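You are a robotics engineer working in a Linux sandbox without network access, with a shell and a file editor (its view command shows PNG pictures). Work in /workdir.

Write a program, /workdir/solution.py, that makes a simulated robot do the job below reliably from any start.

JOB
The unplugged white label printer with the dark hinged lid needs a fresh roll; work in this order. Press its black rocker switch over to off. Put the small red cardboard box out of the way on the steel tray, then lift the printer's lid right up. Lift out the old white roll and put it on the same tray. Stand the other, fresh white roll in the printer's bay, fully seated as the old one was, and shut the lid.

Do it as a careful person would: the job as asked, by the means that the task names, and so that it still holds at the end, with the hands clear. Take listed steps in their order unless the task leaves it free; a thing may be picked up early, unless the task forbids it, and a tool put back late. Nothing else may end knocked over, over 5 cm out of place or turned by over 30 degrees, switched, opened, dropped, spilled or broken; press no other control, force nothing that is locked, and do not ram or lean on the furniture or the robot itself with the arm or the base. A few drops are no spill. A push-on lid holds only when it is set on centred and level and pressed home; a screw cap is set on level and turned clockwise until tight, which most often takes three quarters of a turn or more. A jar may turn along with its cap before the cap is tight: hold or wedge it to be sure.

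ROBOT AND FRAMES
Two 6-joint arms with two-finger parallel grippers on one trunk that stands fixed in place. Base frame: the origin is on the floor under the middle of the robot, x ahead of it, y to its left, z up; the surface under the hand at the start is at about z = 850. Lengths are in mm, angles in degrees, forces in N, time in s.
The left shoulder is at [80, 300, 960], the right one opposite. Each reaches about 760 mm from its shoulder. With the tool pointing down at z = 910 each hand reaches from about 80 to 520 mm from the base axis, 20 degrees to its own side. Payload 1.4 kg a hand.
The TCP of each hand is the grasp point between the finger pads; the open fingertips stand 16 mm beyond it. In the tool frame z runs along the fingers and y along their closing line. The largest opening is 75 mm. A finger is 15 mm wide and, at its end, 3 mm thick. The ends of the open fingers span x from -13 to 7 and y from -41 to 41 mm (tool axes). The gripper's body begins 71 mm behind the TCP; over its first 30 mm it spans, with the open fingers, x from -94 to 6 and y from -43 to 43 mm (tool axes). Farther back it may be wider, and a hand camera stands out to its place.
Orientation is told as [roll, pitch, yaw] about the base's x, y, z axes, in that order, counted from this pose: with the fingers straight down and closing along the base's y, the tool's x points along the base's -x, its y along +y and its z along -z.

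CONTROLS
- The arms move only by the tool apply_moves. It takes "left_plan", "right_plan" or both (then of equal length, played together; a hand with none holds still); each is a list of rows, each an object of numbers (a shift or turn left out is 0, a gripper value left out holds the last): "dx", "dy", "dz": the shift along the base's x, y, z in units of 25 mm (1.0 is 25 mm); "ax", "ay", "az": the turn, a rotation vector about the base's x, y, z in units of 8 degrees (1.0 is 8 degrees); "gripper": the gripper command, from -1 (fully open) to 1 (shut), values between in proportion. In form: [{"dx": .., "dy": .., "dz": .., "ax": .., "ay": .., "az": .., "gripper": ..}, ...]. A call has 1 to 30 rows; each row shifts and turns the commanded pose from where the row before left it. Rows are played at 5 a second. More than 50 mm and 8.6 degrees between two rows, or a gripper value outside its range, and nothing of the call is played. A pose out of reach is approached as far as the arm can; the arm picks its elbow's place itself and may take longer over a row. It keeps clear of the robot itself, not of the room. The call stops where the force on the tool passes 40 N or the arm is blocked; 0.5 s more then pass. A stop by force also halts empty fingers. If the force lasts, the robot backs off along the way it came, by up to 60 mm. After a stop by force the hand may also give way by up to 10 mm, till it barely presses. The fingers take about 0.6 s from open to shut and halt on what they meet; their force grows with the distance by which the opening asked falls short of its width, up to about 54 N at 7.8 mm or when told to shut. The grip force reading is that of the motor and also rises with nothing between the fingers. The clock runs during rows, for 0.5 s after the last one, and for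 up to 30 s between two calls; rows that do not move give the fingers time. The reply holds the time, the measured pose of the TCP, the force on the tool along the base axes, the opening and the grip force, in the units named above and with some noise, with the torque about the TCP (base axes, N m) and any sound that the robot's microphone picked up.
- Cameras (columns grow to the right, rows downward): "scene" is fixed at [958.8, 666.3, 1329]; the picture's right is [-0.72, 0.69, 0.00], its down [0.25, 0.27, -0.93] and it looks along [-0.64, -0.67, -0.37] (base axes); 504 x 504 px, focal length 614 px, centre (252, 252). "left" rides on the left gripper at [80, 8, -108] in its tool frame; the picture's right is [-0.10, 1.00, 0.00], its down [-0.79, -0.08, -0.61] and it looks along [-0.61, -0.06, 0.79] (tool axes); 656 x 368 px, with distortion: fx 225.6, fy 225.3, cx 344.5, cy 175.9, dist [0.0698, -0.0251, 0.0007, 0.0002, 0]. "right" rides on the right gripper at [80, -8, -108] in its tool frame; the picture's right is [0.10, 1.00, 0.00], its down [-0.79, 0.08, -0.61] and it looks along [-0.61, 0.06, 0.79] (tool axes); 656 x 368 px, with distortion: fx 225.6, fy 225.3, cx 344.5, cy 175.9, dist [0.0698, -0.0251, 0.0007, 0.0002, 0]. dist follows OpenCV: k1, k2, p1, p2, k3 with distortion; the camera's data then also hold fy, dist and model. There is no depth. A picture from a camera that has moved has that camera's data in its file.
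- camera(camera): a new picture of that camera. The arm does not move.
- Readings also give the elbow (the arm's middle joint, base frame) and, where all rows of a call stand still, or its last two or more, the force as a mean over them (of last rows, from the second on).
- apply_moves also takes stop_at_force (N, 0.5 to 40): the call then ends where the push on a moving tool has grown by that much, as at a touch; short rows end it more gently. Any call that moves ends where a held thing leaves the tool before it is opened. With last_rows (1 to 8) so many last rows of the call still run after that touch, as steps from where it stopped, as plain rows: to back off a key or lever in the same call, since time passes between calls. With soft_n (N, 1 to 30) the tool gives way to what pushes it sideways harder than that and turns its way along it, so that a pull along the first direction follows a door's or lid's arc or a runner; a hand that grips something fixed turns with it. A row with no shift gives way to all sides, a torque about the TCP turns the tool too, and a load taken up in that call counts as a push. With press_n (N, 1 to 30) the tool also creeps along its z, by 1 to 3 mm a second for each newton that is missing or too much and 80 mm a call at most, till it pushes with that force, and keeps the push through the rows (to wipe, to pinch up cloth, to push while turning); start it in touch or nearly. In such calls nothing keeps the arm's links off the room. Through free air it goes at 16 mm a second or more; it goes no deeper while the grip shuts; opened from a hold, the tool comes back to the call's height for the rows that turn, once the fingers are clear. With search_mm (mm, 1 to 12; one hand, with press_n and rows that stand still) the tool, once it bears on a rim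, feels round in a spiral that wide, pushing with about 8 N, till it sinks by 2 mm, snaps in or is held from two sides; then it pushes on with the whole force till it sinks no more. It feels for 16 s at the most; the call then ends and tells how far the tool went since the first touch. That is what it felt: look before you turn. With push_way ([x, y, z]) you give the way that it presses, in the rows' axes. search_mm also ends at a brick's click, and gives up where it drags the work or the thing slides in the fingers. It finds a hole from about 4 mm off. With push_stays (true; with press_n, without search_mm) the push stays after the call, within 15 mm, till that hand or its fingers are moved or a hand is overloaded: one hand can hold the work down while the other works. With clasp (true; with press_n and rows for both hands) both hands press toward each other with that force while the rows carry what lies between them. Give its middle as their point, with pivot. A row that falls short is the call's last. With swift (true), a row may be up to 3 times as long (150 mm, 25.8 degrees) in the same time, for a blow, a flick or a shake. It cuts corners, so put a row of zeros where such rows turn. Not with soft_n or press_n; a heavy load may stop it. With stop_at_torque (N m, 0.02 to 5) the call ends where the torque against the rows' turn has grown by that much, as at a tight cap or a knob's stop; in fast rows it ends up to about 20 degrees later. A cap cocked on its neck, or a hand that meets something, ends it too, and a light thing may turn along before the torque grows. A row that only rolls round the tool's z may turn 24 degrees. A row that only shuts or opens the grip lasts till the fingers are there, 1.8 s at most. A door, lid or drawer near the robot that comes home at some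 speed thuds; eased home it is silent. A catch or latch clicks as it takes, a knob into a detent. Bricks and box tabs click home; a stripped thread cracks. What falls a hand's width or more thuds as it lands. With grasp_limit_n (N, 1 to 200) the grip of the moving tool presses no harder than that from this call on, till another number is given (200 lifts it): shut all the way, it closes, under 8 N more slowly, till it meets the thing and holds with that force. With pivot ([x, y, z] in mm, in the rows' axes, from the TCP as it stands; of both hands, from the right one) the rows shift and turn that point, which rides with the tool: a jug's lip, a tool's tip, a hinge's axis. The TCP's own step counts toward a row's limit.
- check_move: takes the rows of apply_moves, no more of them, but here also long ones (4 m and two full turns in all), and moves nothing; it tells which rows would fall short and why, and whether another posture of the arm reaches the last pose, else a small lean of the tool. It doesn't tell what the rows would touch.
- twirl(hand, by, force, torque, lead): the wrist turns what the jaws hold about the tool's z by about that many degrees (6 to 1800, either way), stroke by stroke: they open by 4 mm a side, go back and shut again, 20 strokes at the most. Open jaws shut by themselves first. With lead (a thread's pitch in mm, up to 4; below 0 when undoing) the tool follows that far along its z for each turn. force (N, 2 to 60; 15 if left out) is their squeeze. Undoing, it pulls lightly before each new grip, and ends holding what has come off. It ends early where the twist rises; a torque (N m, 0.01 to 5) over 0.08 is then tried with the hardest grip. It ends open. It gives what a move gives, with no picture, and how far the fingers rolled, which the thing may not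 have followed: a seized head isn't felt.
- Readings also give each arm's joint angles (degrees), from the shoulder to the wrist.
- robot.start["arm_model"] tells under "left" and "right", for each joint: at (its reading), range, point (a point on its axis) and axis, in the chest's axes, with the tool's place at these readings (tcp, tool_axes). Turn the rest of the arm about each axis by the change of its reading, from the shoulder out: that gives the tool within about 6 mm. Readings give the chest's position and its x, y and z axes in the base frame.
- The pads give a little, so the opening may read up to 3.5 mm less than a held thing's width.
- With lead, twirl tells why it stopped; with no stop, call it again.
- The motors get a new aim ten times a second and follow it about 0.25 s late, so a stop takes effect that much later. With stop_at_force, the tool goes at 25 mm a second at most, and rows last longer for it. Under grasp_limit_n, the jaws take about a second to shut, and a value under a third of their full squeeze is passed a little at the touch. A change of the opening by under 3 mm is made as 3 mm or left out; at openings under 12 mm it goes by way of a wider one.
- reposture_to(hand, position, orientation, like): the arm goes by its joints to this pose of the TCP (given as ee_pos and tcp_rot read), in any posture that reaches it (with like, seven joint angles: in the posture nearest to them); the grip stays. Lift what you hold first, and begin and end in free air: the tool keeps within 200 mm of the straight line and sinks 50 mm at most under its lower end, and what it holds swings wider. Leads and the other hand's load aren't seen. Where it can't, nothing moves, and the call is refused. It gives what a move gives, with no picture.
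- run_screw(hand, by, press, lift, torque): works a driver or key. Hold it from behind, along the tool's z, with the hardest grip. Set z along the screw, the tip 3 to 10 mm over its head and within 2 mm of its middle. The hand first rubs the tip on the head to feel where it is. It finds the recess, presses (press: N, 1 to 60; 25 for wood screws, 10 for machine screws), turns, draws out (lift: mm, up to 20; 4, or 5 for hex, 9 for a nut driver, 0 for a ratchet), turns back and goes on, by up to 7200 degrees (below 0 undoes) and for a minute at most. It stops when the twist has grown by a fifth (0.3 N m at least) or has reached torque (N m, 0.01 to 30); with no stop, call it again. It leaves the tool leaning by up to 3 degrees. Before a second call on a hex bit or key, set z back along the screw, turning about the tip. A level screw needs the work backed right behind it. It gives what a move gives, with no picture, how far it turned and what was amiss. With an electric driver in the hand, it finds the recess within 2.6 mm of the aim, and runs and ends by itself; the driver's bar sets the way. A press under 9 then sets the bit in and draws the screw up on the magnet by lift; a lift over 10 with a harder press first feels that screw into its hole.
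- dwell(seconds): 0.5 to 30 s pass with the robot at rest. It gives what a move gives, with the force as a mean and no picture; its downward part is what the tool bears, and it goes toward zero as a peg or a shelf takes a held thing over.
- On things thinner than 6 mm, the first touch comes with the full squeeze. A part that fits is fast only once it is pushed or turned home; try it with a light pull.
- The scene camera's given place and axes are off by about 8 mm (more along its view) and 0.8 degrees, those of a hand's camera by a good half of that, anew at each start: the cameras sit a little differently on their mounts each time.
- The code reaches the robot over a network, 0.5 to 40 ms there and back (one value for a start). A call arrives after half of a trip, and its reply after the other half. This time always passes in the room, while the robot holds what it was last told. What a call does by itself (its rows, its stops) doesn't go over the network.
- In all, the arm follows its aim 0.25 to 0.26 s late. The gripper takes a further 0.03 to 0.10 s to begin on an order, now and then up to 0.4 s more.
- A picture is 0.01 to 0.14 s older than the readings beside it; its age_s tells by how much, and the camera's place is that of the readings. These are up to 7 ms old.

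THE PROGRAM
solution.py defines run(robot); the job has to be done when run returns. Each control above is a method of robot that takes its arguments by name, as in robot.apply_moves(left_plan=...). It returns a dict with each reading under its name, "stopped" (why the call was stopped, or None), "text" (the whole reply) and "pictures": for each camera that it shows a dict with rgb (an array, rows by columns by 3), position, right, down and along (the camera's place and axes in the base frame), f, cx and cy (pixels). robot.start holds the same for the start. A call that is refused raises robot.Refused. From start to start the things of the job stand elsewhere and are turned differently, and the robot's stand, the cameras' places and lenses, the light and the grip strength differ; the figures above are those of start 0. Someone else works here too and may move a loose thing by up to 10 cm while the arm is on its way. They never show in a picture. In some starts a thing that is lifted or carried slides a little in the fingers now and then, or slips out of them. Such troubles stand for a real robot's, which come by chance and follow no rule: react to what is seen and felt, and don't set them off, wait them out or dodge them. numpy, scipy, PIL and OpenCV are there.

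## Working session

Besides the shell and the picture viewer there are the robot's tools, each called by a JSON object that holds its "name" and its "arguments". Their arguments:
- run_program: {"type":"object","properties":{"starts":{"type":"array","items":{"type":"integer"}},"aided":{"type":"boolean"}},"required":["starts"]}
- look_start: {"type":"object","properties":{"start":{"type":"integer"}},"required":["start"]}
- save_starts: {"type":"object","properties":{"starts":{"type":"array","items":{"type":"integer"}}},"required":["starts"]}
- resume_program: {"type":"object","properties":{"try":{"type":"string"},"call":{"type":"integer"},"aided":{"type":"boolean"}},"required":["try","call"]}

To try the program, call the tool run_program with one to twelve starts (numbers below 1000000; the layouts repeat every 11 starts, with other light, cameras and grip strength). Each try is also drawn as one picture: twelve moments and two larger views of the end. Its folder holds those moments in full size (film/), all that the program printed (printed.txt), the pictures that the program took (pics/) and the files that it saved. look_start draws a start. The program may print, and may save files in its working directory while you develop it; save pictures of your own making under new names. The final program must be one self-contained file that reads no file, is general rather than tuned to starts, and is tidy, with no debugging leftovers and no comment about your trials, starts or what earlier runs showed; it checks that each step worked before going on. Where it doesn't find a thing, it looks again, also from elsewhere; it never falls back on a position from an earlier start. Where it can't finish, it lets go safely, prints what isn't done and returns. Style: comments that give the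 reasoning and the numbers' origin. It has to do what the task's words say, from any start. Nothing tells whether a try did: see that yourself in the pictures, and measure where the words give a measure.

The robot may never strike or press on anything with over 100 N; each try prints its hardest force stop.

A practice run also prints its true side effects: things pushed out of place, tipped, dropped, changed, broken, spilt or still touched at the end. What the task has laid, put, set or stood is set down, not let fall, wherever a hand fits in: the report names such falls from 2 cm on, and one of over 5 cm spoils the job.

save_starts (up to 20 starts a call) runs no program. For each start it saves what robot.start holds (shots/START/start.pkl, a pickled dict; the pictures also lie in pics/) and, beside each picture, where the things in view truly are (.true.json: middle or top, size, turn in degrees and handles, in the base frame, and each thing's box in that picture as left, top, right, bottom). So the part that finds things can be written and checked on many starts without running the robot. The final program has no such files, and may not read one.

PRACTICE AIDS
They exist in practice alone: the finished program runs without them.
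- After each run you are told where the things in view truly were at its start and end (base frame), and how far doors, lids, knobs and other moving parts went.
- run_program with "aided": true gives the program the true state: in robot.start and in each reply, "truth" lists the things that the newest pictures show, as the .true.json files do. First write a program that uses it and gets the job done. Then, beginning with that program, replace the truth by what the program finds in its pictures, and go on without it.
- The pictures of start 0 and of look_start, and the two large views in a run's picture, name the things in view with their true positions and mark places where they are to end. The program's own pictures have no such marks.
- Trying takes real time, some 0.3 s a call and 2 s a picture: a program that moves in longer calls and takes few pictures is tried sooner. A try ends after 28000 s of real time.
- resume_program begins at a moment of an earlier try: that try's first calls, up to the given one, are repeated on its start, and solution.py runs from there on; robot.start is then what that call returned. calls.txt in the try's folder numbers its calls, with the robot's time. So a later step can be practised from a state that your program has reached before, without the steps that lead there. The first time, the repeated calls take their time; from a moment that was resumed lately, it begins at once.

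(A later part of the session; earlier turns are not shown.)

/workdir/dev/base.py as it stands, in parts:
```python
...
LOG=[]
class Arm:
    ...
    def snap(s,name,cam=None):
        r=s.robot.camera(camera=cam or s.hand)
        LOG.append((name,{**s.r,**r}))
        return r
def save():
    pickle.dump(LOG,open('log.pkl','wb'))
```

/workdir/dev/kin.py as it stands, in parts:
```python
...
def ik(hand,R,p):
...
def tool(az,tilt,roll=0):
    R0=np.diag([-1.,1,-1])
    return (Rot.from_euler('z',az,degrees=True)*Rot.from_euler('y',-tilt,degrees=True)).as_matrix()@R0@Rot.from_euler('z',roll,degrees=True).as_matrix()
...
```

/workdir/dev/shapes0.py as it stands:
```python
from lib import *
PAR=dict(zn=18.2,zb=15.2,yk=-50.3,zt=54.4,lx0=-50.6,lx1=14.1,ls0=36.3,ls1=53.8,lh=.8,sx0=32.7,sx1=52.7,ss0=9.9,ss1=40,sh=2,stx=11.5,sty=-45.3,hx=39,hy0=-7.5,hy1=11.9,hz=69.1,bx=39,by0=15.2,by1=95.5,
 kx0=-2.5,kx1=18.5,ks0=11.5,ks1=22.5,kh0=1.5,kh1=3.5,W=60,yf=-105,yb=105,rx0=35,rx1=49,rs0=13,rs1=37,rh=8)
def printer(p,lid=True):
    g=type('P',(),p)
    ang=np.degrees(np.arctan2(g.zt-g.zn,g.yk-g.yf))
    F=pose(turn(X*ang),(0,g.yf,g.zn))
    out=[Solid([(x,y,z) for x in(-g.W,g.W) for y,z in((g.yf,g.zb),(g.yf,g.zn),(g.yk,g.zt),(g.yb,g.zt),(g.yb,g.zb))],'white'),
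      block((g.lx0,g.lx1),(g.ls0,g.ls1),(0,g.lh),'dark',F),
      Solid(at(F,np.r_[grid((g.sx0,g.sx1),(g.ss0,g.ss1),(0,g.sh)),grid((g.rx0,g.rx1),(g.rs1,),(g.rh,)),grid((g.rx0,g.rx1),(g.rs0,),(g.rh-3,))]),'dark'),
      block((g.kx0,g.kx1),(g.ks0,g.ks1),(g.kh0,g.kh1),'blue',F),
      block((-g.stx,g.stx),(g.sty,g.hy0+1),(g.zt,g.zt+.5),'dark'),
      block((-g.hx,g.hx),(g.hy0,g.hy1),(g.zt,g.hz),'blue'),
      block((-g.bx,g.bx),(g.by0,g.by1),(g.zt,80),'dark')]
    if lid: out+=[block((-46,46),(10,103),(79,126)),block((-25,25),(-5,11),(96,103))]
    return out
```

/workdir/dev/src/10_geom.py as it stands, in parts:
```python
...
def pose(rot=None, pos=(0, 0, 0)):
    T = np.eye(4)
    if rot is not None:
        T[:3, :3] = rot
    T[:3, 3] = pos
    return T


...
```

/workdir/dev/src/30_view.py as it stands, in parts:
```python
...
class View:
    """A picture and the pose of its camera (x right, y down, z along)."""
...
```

View /workdir/pics/m.png

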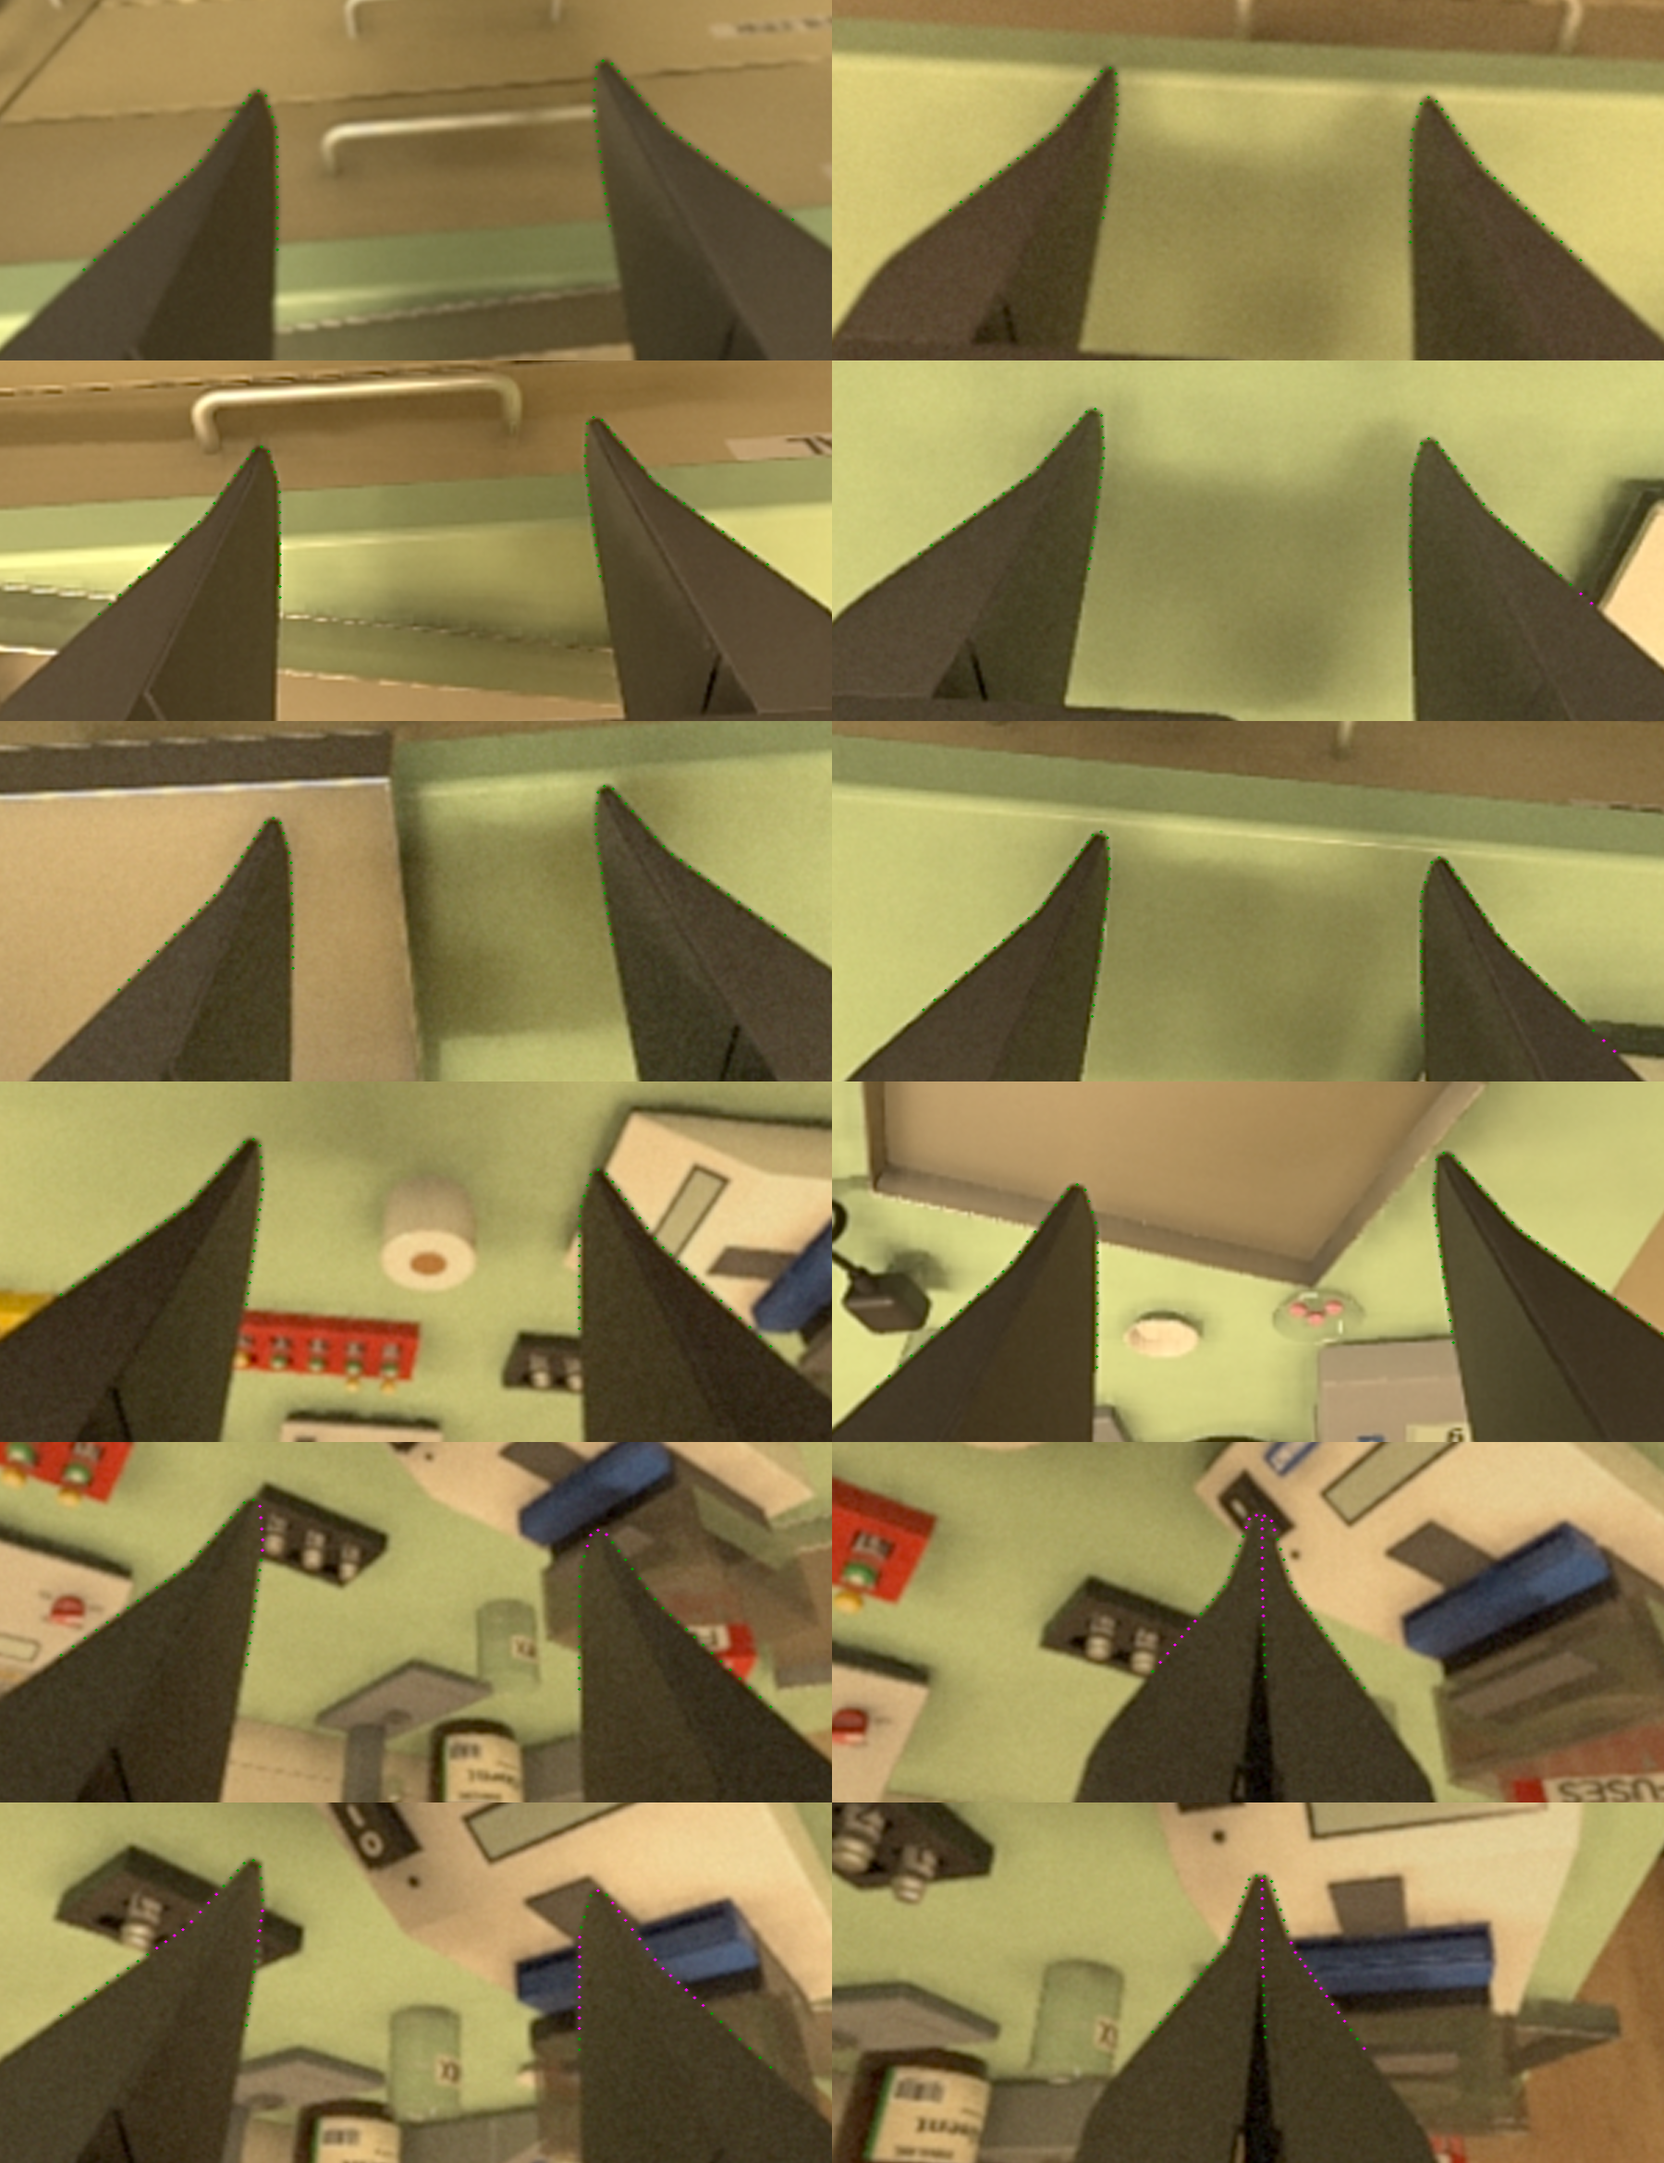

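```bash
cd /workdir/dev; cat > t3.py <<'EOF'
from refine import *
from shapes0 import PAR,printer
import kin
R0=np.diag([-1.,1,-1])
def toolpose(r,h): return pose(Rotation.from_euler('xyz',r[h+'_tcp_rot'],degrees=True).as_matrix()@R0,r[h+'_ee_pos'])
L=pickle.load(open('../runs/004_start3/log.pkl','rb'))
P=np.array([520,-90,850.])
views=[(30,25,[-60,-130,200]),(30,20,[-20,-130,130]),(45,30,[0,-100,110]),(70,30,[20,-100,100]),(10,30,[10,-110,100]),(10,35,[0,-80,180]),(30,42,[-20,20,200]),(10,45,[-80,30,180]),(5,45,[-100,30,110]),(5,35,[-90,30,190]),(10,20,[-80,-100,200])]
lv=[(-30,25,[-50,200,200]),(-40,42,[-20,90,200]),(-10,45,[-80,80,190]),(0,20,[-60,300,200])]
prev=None
for n,r in L:
    if n[0] in 'vl' and n[1].isdigit():
        h='right' if n[0]=='v' else 'left'
        az,t,d=(views if n[0]=='v' else lv)[int(n[1:])]
        qc=kin.ik(h,kin.tool(az,t),P+d)[0]; T=toolpose(r,h); qr=kin.ik(h,T[:3,:3],T[:3,3])[0]
        q=np.delete(r[h+'_joint angles'],2)
        M=inv(T)@View(r['pictures'][h]).given
        with np.printoptions(precision=2): print(n,q,'ikerr',qr-q,'err',qr-qc,'moved',np.round(q-prev) if prev is not None else None,M[:3,3])
        prev=q
EOF
python3 t3.py
```

```text
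v0 [  9.6  19.3  66.3  70.6  81.9 -18.1] ikerr [ 0.   -0.11  0.17 -0.    0.02 -0.05] err [-0.21 -0.59  0.63 -0.14  0.31  0.28] moved None [  79.51   -7.02 -107.78]
v1 [  9.6  31.   64.4  66.   82.9 -19. ] ikerr [-0.01 -0.16  0.27 -0.16 -0.   -0.02] err [-0.   -0.83  0.92  0.1  -0.25  0.26] moved [ 0. 12. -2. -5.  1. -1.] [  79.46   -6.85 -107.83]
v2 [ 10.1  30.3  73.5  51.6  74.  -30.7] ikerr [-0.01 -0.07  0.14 -0.09 -0.04 -0.04] err [-0.22  0.53  0.35 -0.09  0.49  0.2 ] moved [  0.  -1.   9. -14.  -9. -12.] [  79.64   -7.27 -107.87]
v3 [  8.4  42.1  53.8  68.1  64.2 -57.8] ikerr [-0.04 -0.08  0.17 -0.09  0.07  0.02] err [ 0.13 -0.9   0.84 -0.66  0.4   0.42] moved [ -2.  12. -20.  16. -10. -27.] [  79.08   -7.37 -107.35]
v4 [12.  29.5 77.4 43.9 90.9  1.7] ikerr [ 0.07 -0.16  0.32 -0.14  0.06  0.02] err [-0.16  0.82 -0.27  0.24 -0.15 -0.21] moved [  4. -13.  24. -24.  27.  60.] [  79.49   -7.01 -107.89]
v5 [16.4 25.6 67.  53.5 93.5  5.2] ikerr [-0.01 -0.08  0.16 -0.03  0.01  0.02] err [-0.22  1.05 -0.31  0.24 -0.27 -0.2 ] moved [  4.  -4. -10.  10.   3.   4.] [  79.9    -7.19 -108.17]
v6 [27.  23.2 69.1 46.9 88.4 -1.9] ikerr [ 0.01 -0.11  0.28 -0.14 -0.03  0.01] err [-0.14  0.44  0.65  0.11  0.28  0.24] moved [11. -2.  2. -7. -5. -7.] [  79.57   -6.96 -107.79]
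v7 [ 36.9  11.6  89.2  38.2 108.3  19.5] ikerr [ 0.09 -0.07  0.16 -0.01  0.13  0.13] err [-0.39  0.73 -0.33  0.28 -0.55 -0.49] moved [ 10. -12.  20.  -9.  20.  21.] [  79.52   -7.   -108.11]
v8 [ 40.1  10.2 105.6  25.4 113.7  26.3] ikerr [ 0.03 -0.07  0.22 -0.13  0.11  0.07] err [-0.24  0.16 -0.39  0.65 -0.36 -0.29] moved [  3.  -1.  16. -13.   5.   7.] [  79.64   -6.92 -108.09]
v9 [ 37.3  18.5  72.2  58.3 108.   26.9] ikerr [ 0.05 -0.14  0.24 -0.1   0.03  0.08] err [ 0.24 -0.47  0.11  0.04  0.28 -0.23] moved [ -3.   8. -33.  33.  -6.   1.] [  79.86   -6.89 -108.01]
v10 [16.5 20.7 63.4 75.3 92.3  6.2] ikerr [ 0.06 -0.17  0.38 -0.18  0.05  0.03] err [ 0.15 -1.04  1.34 -0.99  0.16  0.21] moved [-21.   2.  -9.  17. -16. -21.] [  79.6    -6.82 -108.33]
l0 [24.2 31.2 48.6 75.  87.8 -4.9] ikerr [ 0.05 -0.17  0.33 -0.17  0.02  0.06] err [-0.24 -0.79  0.82 -0.35  0.14  0.16] moved [  8.  10. -15.  -0.  -4. -11.] [  79.77    7.78 -108.82]
l1 [33.1 33.1 51.9 52.8 85.9 -4.7] ikerr [ 0.03 -0.02  0.17  0.01  0.02 -0.03] err [-0.16 -0.07 -0.8   0.64  0.41  0.27] moved [  9.   2.   3. -22.  -2.   0.] [  79.62    7.33 -108.62]
l2 [ 44.7  23.6  70.9  46.4 113.6  25.8] ikerr [ 0.04 -0.15  0.23 -0.11  0.01  0.01] err [-0.31  0.95 -0.61 -0.17 -0.35 -0.58] moved [ 12. -10.  19.  -6.  28.  30.] [  79.47    7.92 -108.7 ]
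l3 [13.5 25.7 55.8 78.6 94.9 12.8] ikerr [ 0.04 -0.15  0.28 -0.06  0.01  0.02] err [ 0.34 -0.35 -0.03  0.07  0.43  0.39] moved [-31.   2. -15.  32. -19. -13.] [  79.73    7.68 -108.58]
```

```bash
cd /workdir; cat > dev/e2.py <<'EOF'
MOV=[]
def run(robot):
    T={t['name']:t for t in robot.start['truth']}
    P=np.array(T['label printer lid']['centre'])-[0,53,109]
    a=Arm(robot,'right'); l=Arm(robot,'left')
    LOG.append(('start',dict(robot.start)))
    def go(h,*k,**kw):
        h.go(*k,**kw); MOV.append((h.hand,h.cR.copy(),h.cp.copy(),{k:v for k,v in h.r.items() if k not in('truth','pictures','text')},kw.get('tag')))
    go(a,tool(0,15),a.p+[-20,0,150]); go(l,tool(0,15),l.p+[0,0,150]); a.snap('up'); l.snap('lup'); a.snap('scene','scene')
    views=[(30,25,0,[-60,-130,200]),(45,30,0,[0,-100,110]),(70,35,0,[20,-100,100]),(10,30,0,[10,-110,100]),(10,35,0,[-60,-80,180]),(30,50,-80,[-90,-80,150]),(30,70,-85,[-70,-60,130]),(30,50,0,[-70,-60,130]),(20,50,70,[-70,-70,150]),(10,45,0,[-90,30,180]),(5,45,0,[-110,30,110]),(5,35,0,[-130,0,190]),(40,45,0,[-90,-40,150]),(10,20,0,[-130,-100,200])]
    for i,(az,t,ro,d) in enumerate(views):
        go(a,tool(az,t,ro),P+d,tag=f'v{i}',hold=1,grip=[-1,0.3,1][i%3])
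        a.snap(f'v{i}')
    rng=np.random.default_rng(0)
    p=P+[-60,-80,160]; R=tool(25,40)
    go(a,R,p)
    for ax in range(3):
        for k in [1]*5+[-1]*9+[1]*4:
            p=p+np.eye(3)[ax]*2.5*k; go(a,R,p,tag='s')
    for i in range(14):
        go(a,R,p+rng.normal(0,15,3),step=4,tag='m')
    go(a,tool(0,15),[350,-300,1020])
    for i,(az,t,ro,d) in enumerate([(-30,25,0,[-80,200,200]),(-40,42,0,[-70,130,200]),(-10,45,0,[-100,80,190]),(10,40,0,[-140,20,170]),(-20,45,60,[-120,80,170]),(-20,45,-60,[-120,80,170]),(-70,42,0,[-40,170,200]),(-20,20,0,[-100,250,200])]):
        go(l,tool(az,t,ro),P+d,tag=f'l{i}',hold=1,grip=[-1,0.3,1][i%3])
        l.snap(f'l{i}')
    save(); pickle.dump(MOV,open('mov.pkl','wb'))
EOF
sed -i "s/^        print(tag,s.hand.*/        if r['stopped'] or 'out of reach' in r['text']: print(tag,r['text'])/" dev/base.py; cat dev/base.py dev/e2.py > solution.py
```

```text
(no output)
```

{"name": "run_program", "arguments": {"starts": [1,2,4], "aided": true}}

```text
start 1: the program ran to its end; ended at 129 s after 119 calls; force stops 0; side effects: none; picture: runs/005_start1/film.png
truly, at the start (base frame, mm): label printer power switch middle [512.0, -177.0, 888.0], turned to 7.0 degrees (shut -7.0, open 7.0); spare parts box middle [469.0, -27.0, 984.0], turned 59.0 degrees; steel tray middle [476.0, 253.0, 862.0], turned -15.0 degrees; label printer lid middle [470.0, -37.0, 959.0], turned to -0.0 degrees (shut 0.0, open 100.0); label roll middle [582.0, -305.0, 873.0], turned -97.0 degrees; label roll bay top [470.0, -35.0, 909.0], turned 0.0 degrees; label printer print key middle [478.0, -183.0, 882.0], slid to -0.0 (shut 0.0, open 3.0); label printer middle [470.0, -90.0, 890.0], turned 0.0 degrees; green-capped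 vial middle [656.0, -294.0, 869.0], turned -105.0 degrees; green-capped vial middle [656.0, -322.0, 869.0], turned -81.0 degrees; green-capped vial middle [656.0, -350.0, 869.0], turned -94.0 degrees; red vial rack middle [670.0, -350.0, 858.0], turned -90.0 degrees; label drawer middle [624.0, -290.0, 721.0], slid to 0.0 (shut 0.0, open 458.0); crimp-top vial middle [656.0, -178.0, 869.0], turned -90.0 degrees; yellow-capped vial middle [684.0, -294.0, 869.0], turned -92.0 degrees; yellow-capped vial middle [684.0, -322.0, 869.0], turned -100.0 degrees
truly, at the end (base frame, mm): label printer power switch middle [512.0, -177.0, 888.0], turned to 7.0 degrees (shut -7.0, open 7.0); spare parts box middle [469.0, -27.0, 984.0], turned 59.0 degrees; steel tray middle [476.0, 253.0, 862.0], turned -15.0 degrees; label printer lid middle [470.0, -37.0, 959.0], turned to -0.0 degrees (shut 0.0, open 100.0); label roll middle [582.0, -305.0, 873.0], turned -97.0 degrees; label roll bay top [470.0, -35.0, 909.0], turned 0.0 degrees; label printer print key middle [478.0, -183.0, 882.0], slid to -0.0 (shut 0.0, open 3.0); label printer cord middle [494.0, 58.0, 890.0]; label printer plug middle [570.0, 60.0, 872.0], turned -89.0 degrees; label printer middle [470.0, -90.0, 890.0], turned 0.0 degrees; green-capped vial middle [656.0, -294.0, 869.0], turned -105.0 degrees; green-capped vial middle [656.0, -322.0, 869.0], turned -81.0 degrees; green-capped vial middle [656.0, -350.0, 869.0], turned -94.0 degrees; crimp-top vial middle [656.0, -178.0, 869.0], turned -90.0 degrees; weighing dish middle [670.0, 210.0, 857.0], turned -90.0 degrees; red vial rack middle [670.0, -350.0, 858.0], turned -90.0 degrees
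truly, parts that move: label printer power switch turns from -7 (shut) to 7 (open) degrees: 7 at the start, 7 to 7 on the way, 7 at the end; label printer lid turns from 0 (shut) to 100 (open) degrees: -0 at the start, -0 to -0 on the way, -0 at the end; label printer print key slides from 0 (shut) to 3 (open) mm: -0 at the start, -0 to -0 on the way, -0 at the end; label drawer slides from 0 (shut) to 458 (open) mm: 0 at the start, 0 to 0 on the way, 0 at the end

start 2: the program ran to its end; ended at 129 s after 119 calls; force stops 0; side effects: none; picture: runs/005_start2/film.png
truly, at the start (base frame, mm): label printer power switch middle [562.0, -227.0, 888.0], turned to 7.0 degrees (shut -7.0, open 7.0); spare parts box middle [504.0, -96.0, 984.0], turned 23.0 degrees; steel tray middle [468.0, 160.0, 862.0], turned 179.0 degrees; label printer lid middle [520.0, -87.0, 959.0], turned to -0.0 degrees (shut 0.0, open 100.0); label roll middle [593.0, -299.0, 873.0], turned 176.0 degrees; label roll bay top [520.0, -85.0, 909.0], turned 0.0 degrees; label printer print key middle [528.0, -233.0, 882.0], slid to -0.0 (shut 0.0, open 3.0); label printer middle [520.0, -140.0, 890.0], turned 0.0 degrees; tablet middle [698.0, 292.0, 857.0], turned 53.0 degrees; tablet middle [698.0, 266.0, 857.0], turned -46.0 degrees; tablet dish middle [705.0, 280.0, 857.0], turned -90.0 degrees; crimp-top vial middle [706.0, -228.0, 869.0], turned -90.0 degrees; tablet middle [712.0, 279.0, 857.0], turned 36.0 degrees; label drawer middle [674.0, -340.0, 721.0], slid to 0.0 (shut 0.0, open 458.0); crimp-top vial middle [706.0, -200.0, 869.0], turned -90.0 degrees; label printer cord middle [544.0, 8.0, 890.0]
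truly, at the end (base frame, mm): label printer power switch middle [562.0, -227.0, 888.0], turned to 7.0 degrees (shut -7.0, open 7.0); spare parts box middle [504.0, -96.0, 984.0], turned 23.0 degrees; steel tray middle [468.0, 160.0, 862.0], turned 179.0 degrees; label printer lid middle [520.0, -87.0, 959.0], turned to -0.0 degrees (shut 0.0, open 100.0); label roll middle [593.0, -299.0, 873.0], turned 176.0 degrees; label printer cord middle [544.0, 8.0, 890.0]; label printer print key middle [528.0, -233.0, 882.0], slid to -0.0 (shut 0.0, open 3.0); label printer middle [520.0, -140.0, 890.0], turned 0.0 degrees; label printer plug middle [620.0, 10.0, 872.0], turned -89.0 degrees; weighing dish middle [720.0, 160.0, 857.0], turned -90.0 degrees; tablet middle [698.0, 266.0, 857.0], turned -46.0 degrees; beaker middle [720.0, -10.0, 885.0], turned -90.0 degrees; tablet middle [698.0, 292.0, 857.0], turned 53.0 degrees; tablet dish middle [705.0, 280.0, 857.0], turned -90.0 degrees; tablet middle [712.0, 279.0, 857.0], turned 36.0 degrees; crimp-top vial middle [706.0, -228.0, 869.0], turned -90.0 degrees
truly, parts that move: label printer power switch turns from -7 (shut) to 7 (open) degrees: 7 at the start, 7 to 7 on the way, 7 at the end; label printer lid turns from 0 (shut) to 100 (open) degrees: -0 at the start, -0 to -0 on the way, -0 at the end; label printer print key slides from 0 (shut) to 3 (open) mm: -0 at the start, -0 to -0 on the way, -0 at the end; label drawer slides from 0 (shut) to 458 (open) mm: 0 at the start, 0 to 0 on the way, 0 at the end; vial drawer slides from 0 (shut) to 458 (open) mm: 0 at the start, 0 to 0 on the way, 0 at the end
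l3 time: 113.2
left_ee_pos: [392.0, -98.9, 1036.2]
left_tcp_rot: [-2.0, -41.9, 4.8]
left_contact_force: [-2.5, 4.7, 1.9]
left_ft_torque: [-0.06, 0.06, -0.12]
left_gripper_width: 75.0
left_finger_force: 0.0
left_joint angles: [57.6, 53.9, 0.0, 16.0, 85.6, 125.1, 53.7]
left_elbow: [185.0, 102.9, 1116.0]
left hand out of reach, approached as far as the arm can: row 3 (row 3: joint 4 at its end (1 is at the shoulder); short by 5.0 mm and 1.0 degrees)
right_ee_pos: [351.5, -298.6, 1017.5]
right_tcp_rot: [0.1, -15.2, 0.3]
right_contact_force: [2.4, 0.5, 1.8]
right_ft_torque: [0.03, -0.05, 0.02]
right_gripper_width: 26.6
right_finger_force: 0.1
right_joint angles: [0.2, 0.4, 0.0, 95.0, 69.5, 89.9, -0.1]
right_elbow: [81.9, -300.1, 1223.9]
left joints allow a turn about the tool's z of: [0.0, -60.0]
chest position: [0.0, -0.1, 959.9]
chest axes: [[1.0, 0.0, 0.0], [0.0, 1.0, 0.0], [0.0, 0.0, 1.0]]

start 4: the program ran to its end; ended at 128 s after 119 calls; force stops 0; side effects: none; picture: runs/005_start4/film.png
truly, at the start (base frame, mm): label printer power switch middle [562.0, -227.0, 888.0], turned to 7.0 degrees (shut -7.0, open 7.0); spare parts box middle [543.0, -100.0, 984.0], turned -106.0 degrees; steel tray middle [520.0, 180.0, 862.0], turned 0.0 degrees; label printer lid middle [520.0, -87.0, 959.0], turned to -0.0 degrees (shut 0.0, open 100.0); label roll middle [577.0, -334.0, 873.0], turned 75.0 degrees; label roll bay top [520.0, -85.0, 909.0], turned 0.0 degrees; label printer print key middle [528.0, -233.0, 882.0], slid to -0.0 (shut 0.0, open 3.0); label printer middle [520.0, -140.0, 890.0], turned 0.0 degrees; tablet middle [698.0, 292.0, 857.0], turned 53.0 degrees; tablet middle [698.0, 266.0, 857.0], turned -46.0 degrees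; tablet dish middle [705.0, 280.0, 857.0], turned -90.0 degrees; green-capped vial middle [706.0, -344.0, 869.0], turned -105.0 degrees; tablet middle [712.0, 279.0, 857.0], turned 36.0 degrees; crimp-top vial middle [706.0, -228.0, 869.0], turned -90.0 degrees; label drawer middle [674.0, -340.0, 721.0], slid to 0.0 (shut 0.0, open 458.0); crimp-top vial middle [706.0, -200.0, 869.0], turned -90.0 degrees
truly, at the end (base frame, mm): label printer power switch middle [562.0, -227.0, 888.0], turned to 7.0 degrees (shut -7.0, open 7.0); spare parts box middle [543.0, -100.0, 984.0], turned -106.0 degrees; steel tray middle [520.0, 180.0, 862.0], turned 0.0 degrees; label printer lid middle [520.0, -87.0, 959.0], turned to -0.0 degrees (shut 0.0, open 100.0); label roll middle [577.0, -334.0, 873.0], turned 75.0 degrees; label roll bay top [520.0, -85.0, 909.0], turned 0.0 degrees; label printer cord middle [544.0, 9.0, 889.0]; label printer print key middle [528.0, -233.0, 882.0], slid to -0.0 (shut 0.0, open 3.0); label printer middle [520.0, -140.0, 890.0], turned 0.0 degrees; label printer plug middle [620.0, 10.0, 872.0], turned -89.0 degrees; weighing dish middle [720.0, 160.0, 857.0], turned -90.0 degrees; tablet middle [698.0, 266.0, 857.0], turned -46.0 degrees; beaker middle [720.0, -10.0, 885.0], turned -90.0 degrees; tablet middle [698.0, 292.0, 857.0], turned 53.0 degrees; tablet dish middle [705.0, 280.0, 857.0], turned -90.0 degrees; tablet middle [712.0, 279.0, 857.0], turned 36.0 degrees
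truly, parts that move: label printer power switch turns from -7 (shut) to 7 (open) degrees: 7 at the start, 7 to 7 on the way, 7 at the end; label printer lid turns from 0 (shut) to 100 (open) degrees: -0 at the start, -0 to -0 on the way, -0 at the end; label printer print key slides from 0 (shut) to 3 (open) mm: -0 at the start, -0 to -0 on the way, -0 at the end; label drawer slides from 0 (shut) to 458 (open) mm: 0 at the start, 0 to 0 on the way, 0 at the end; vial drawer slides from 0 (shut) to 458 (open) mm: 0 at the start, 0 to 0 on the way, 0 at the end
l3 time: 112.5
left_ee_pos: [390.9, -99.0, 1031.0]
left_tcp_rot: [-0.9, -41.7, 4.1]
left_contact_force: [0.5, 1.3, -0.3]
left_ft_torque: [0.0, -0.05, -0.03]
left_gripper_width: 75.0
left_finger_force: 0.0
left_joint angles: [57.8, 53.6, 0.0, 17.7, 85.1, 125.4, 54.0]
left_elbow: [184.1, 103.0, 1117.1]
left hand out of reach, approached as far as the arm can: row 3 (row 3: joint 4 at its end (1 is at the shoulder); short by 5.0 mm and 1.0 degrees)
right_ee_pos: [349.2, -299.2, 1016.6]
right_tcp_rot: [0.2, -14.7, 0.1]
right_contact_force: [1.0, 0.5, 0.0]
right_ft_torque: [0.01, 0.01, 0.02]
right_gripper_width: 26.0
right_finger_force: 0.0
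right_joint angles: [0.1, 0.2, 0.0, 95.3, 69.8, 89.8, -0.1]
right_elbow: [81.0, -299.9, 1224.0]
left joints allow a turn about the tool's z of: [0.0, -60.0]
chest position: [-0.1, 0.2, 959.8]
chest axes: [[1.0, 0.0, 0.0], [0.0, 1.0, 0.0], [0.0, 0.0, 1.0]]
```

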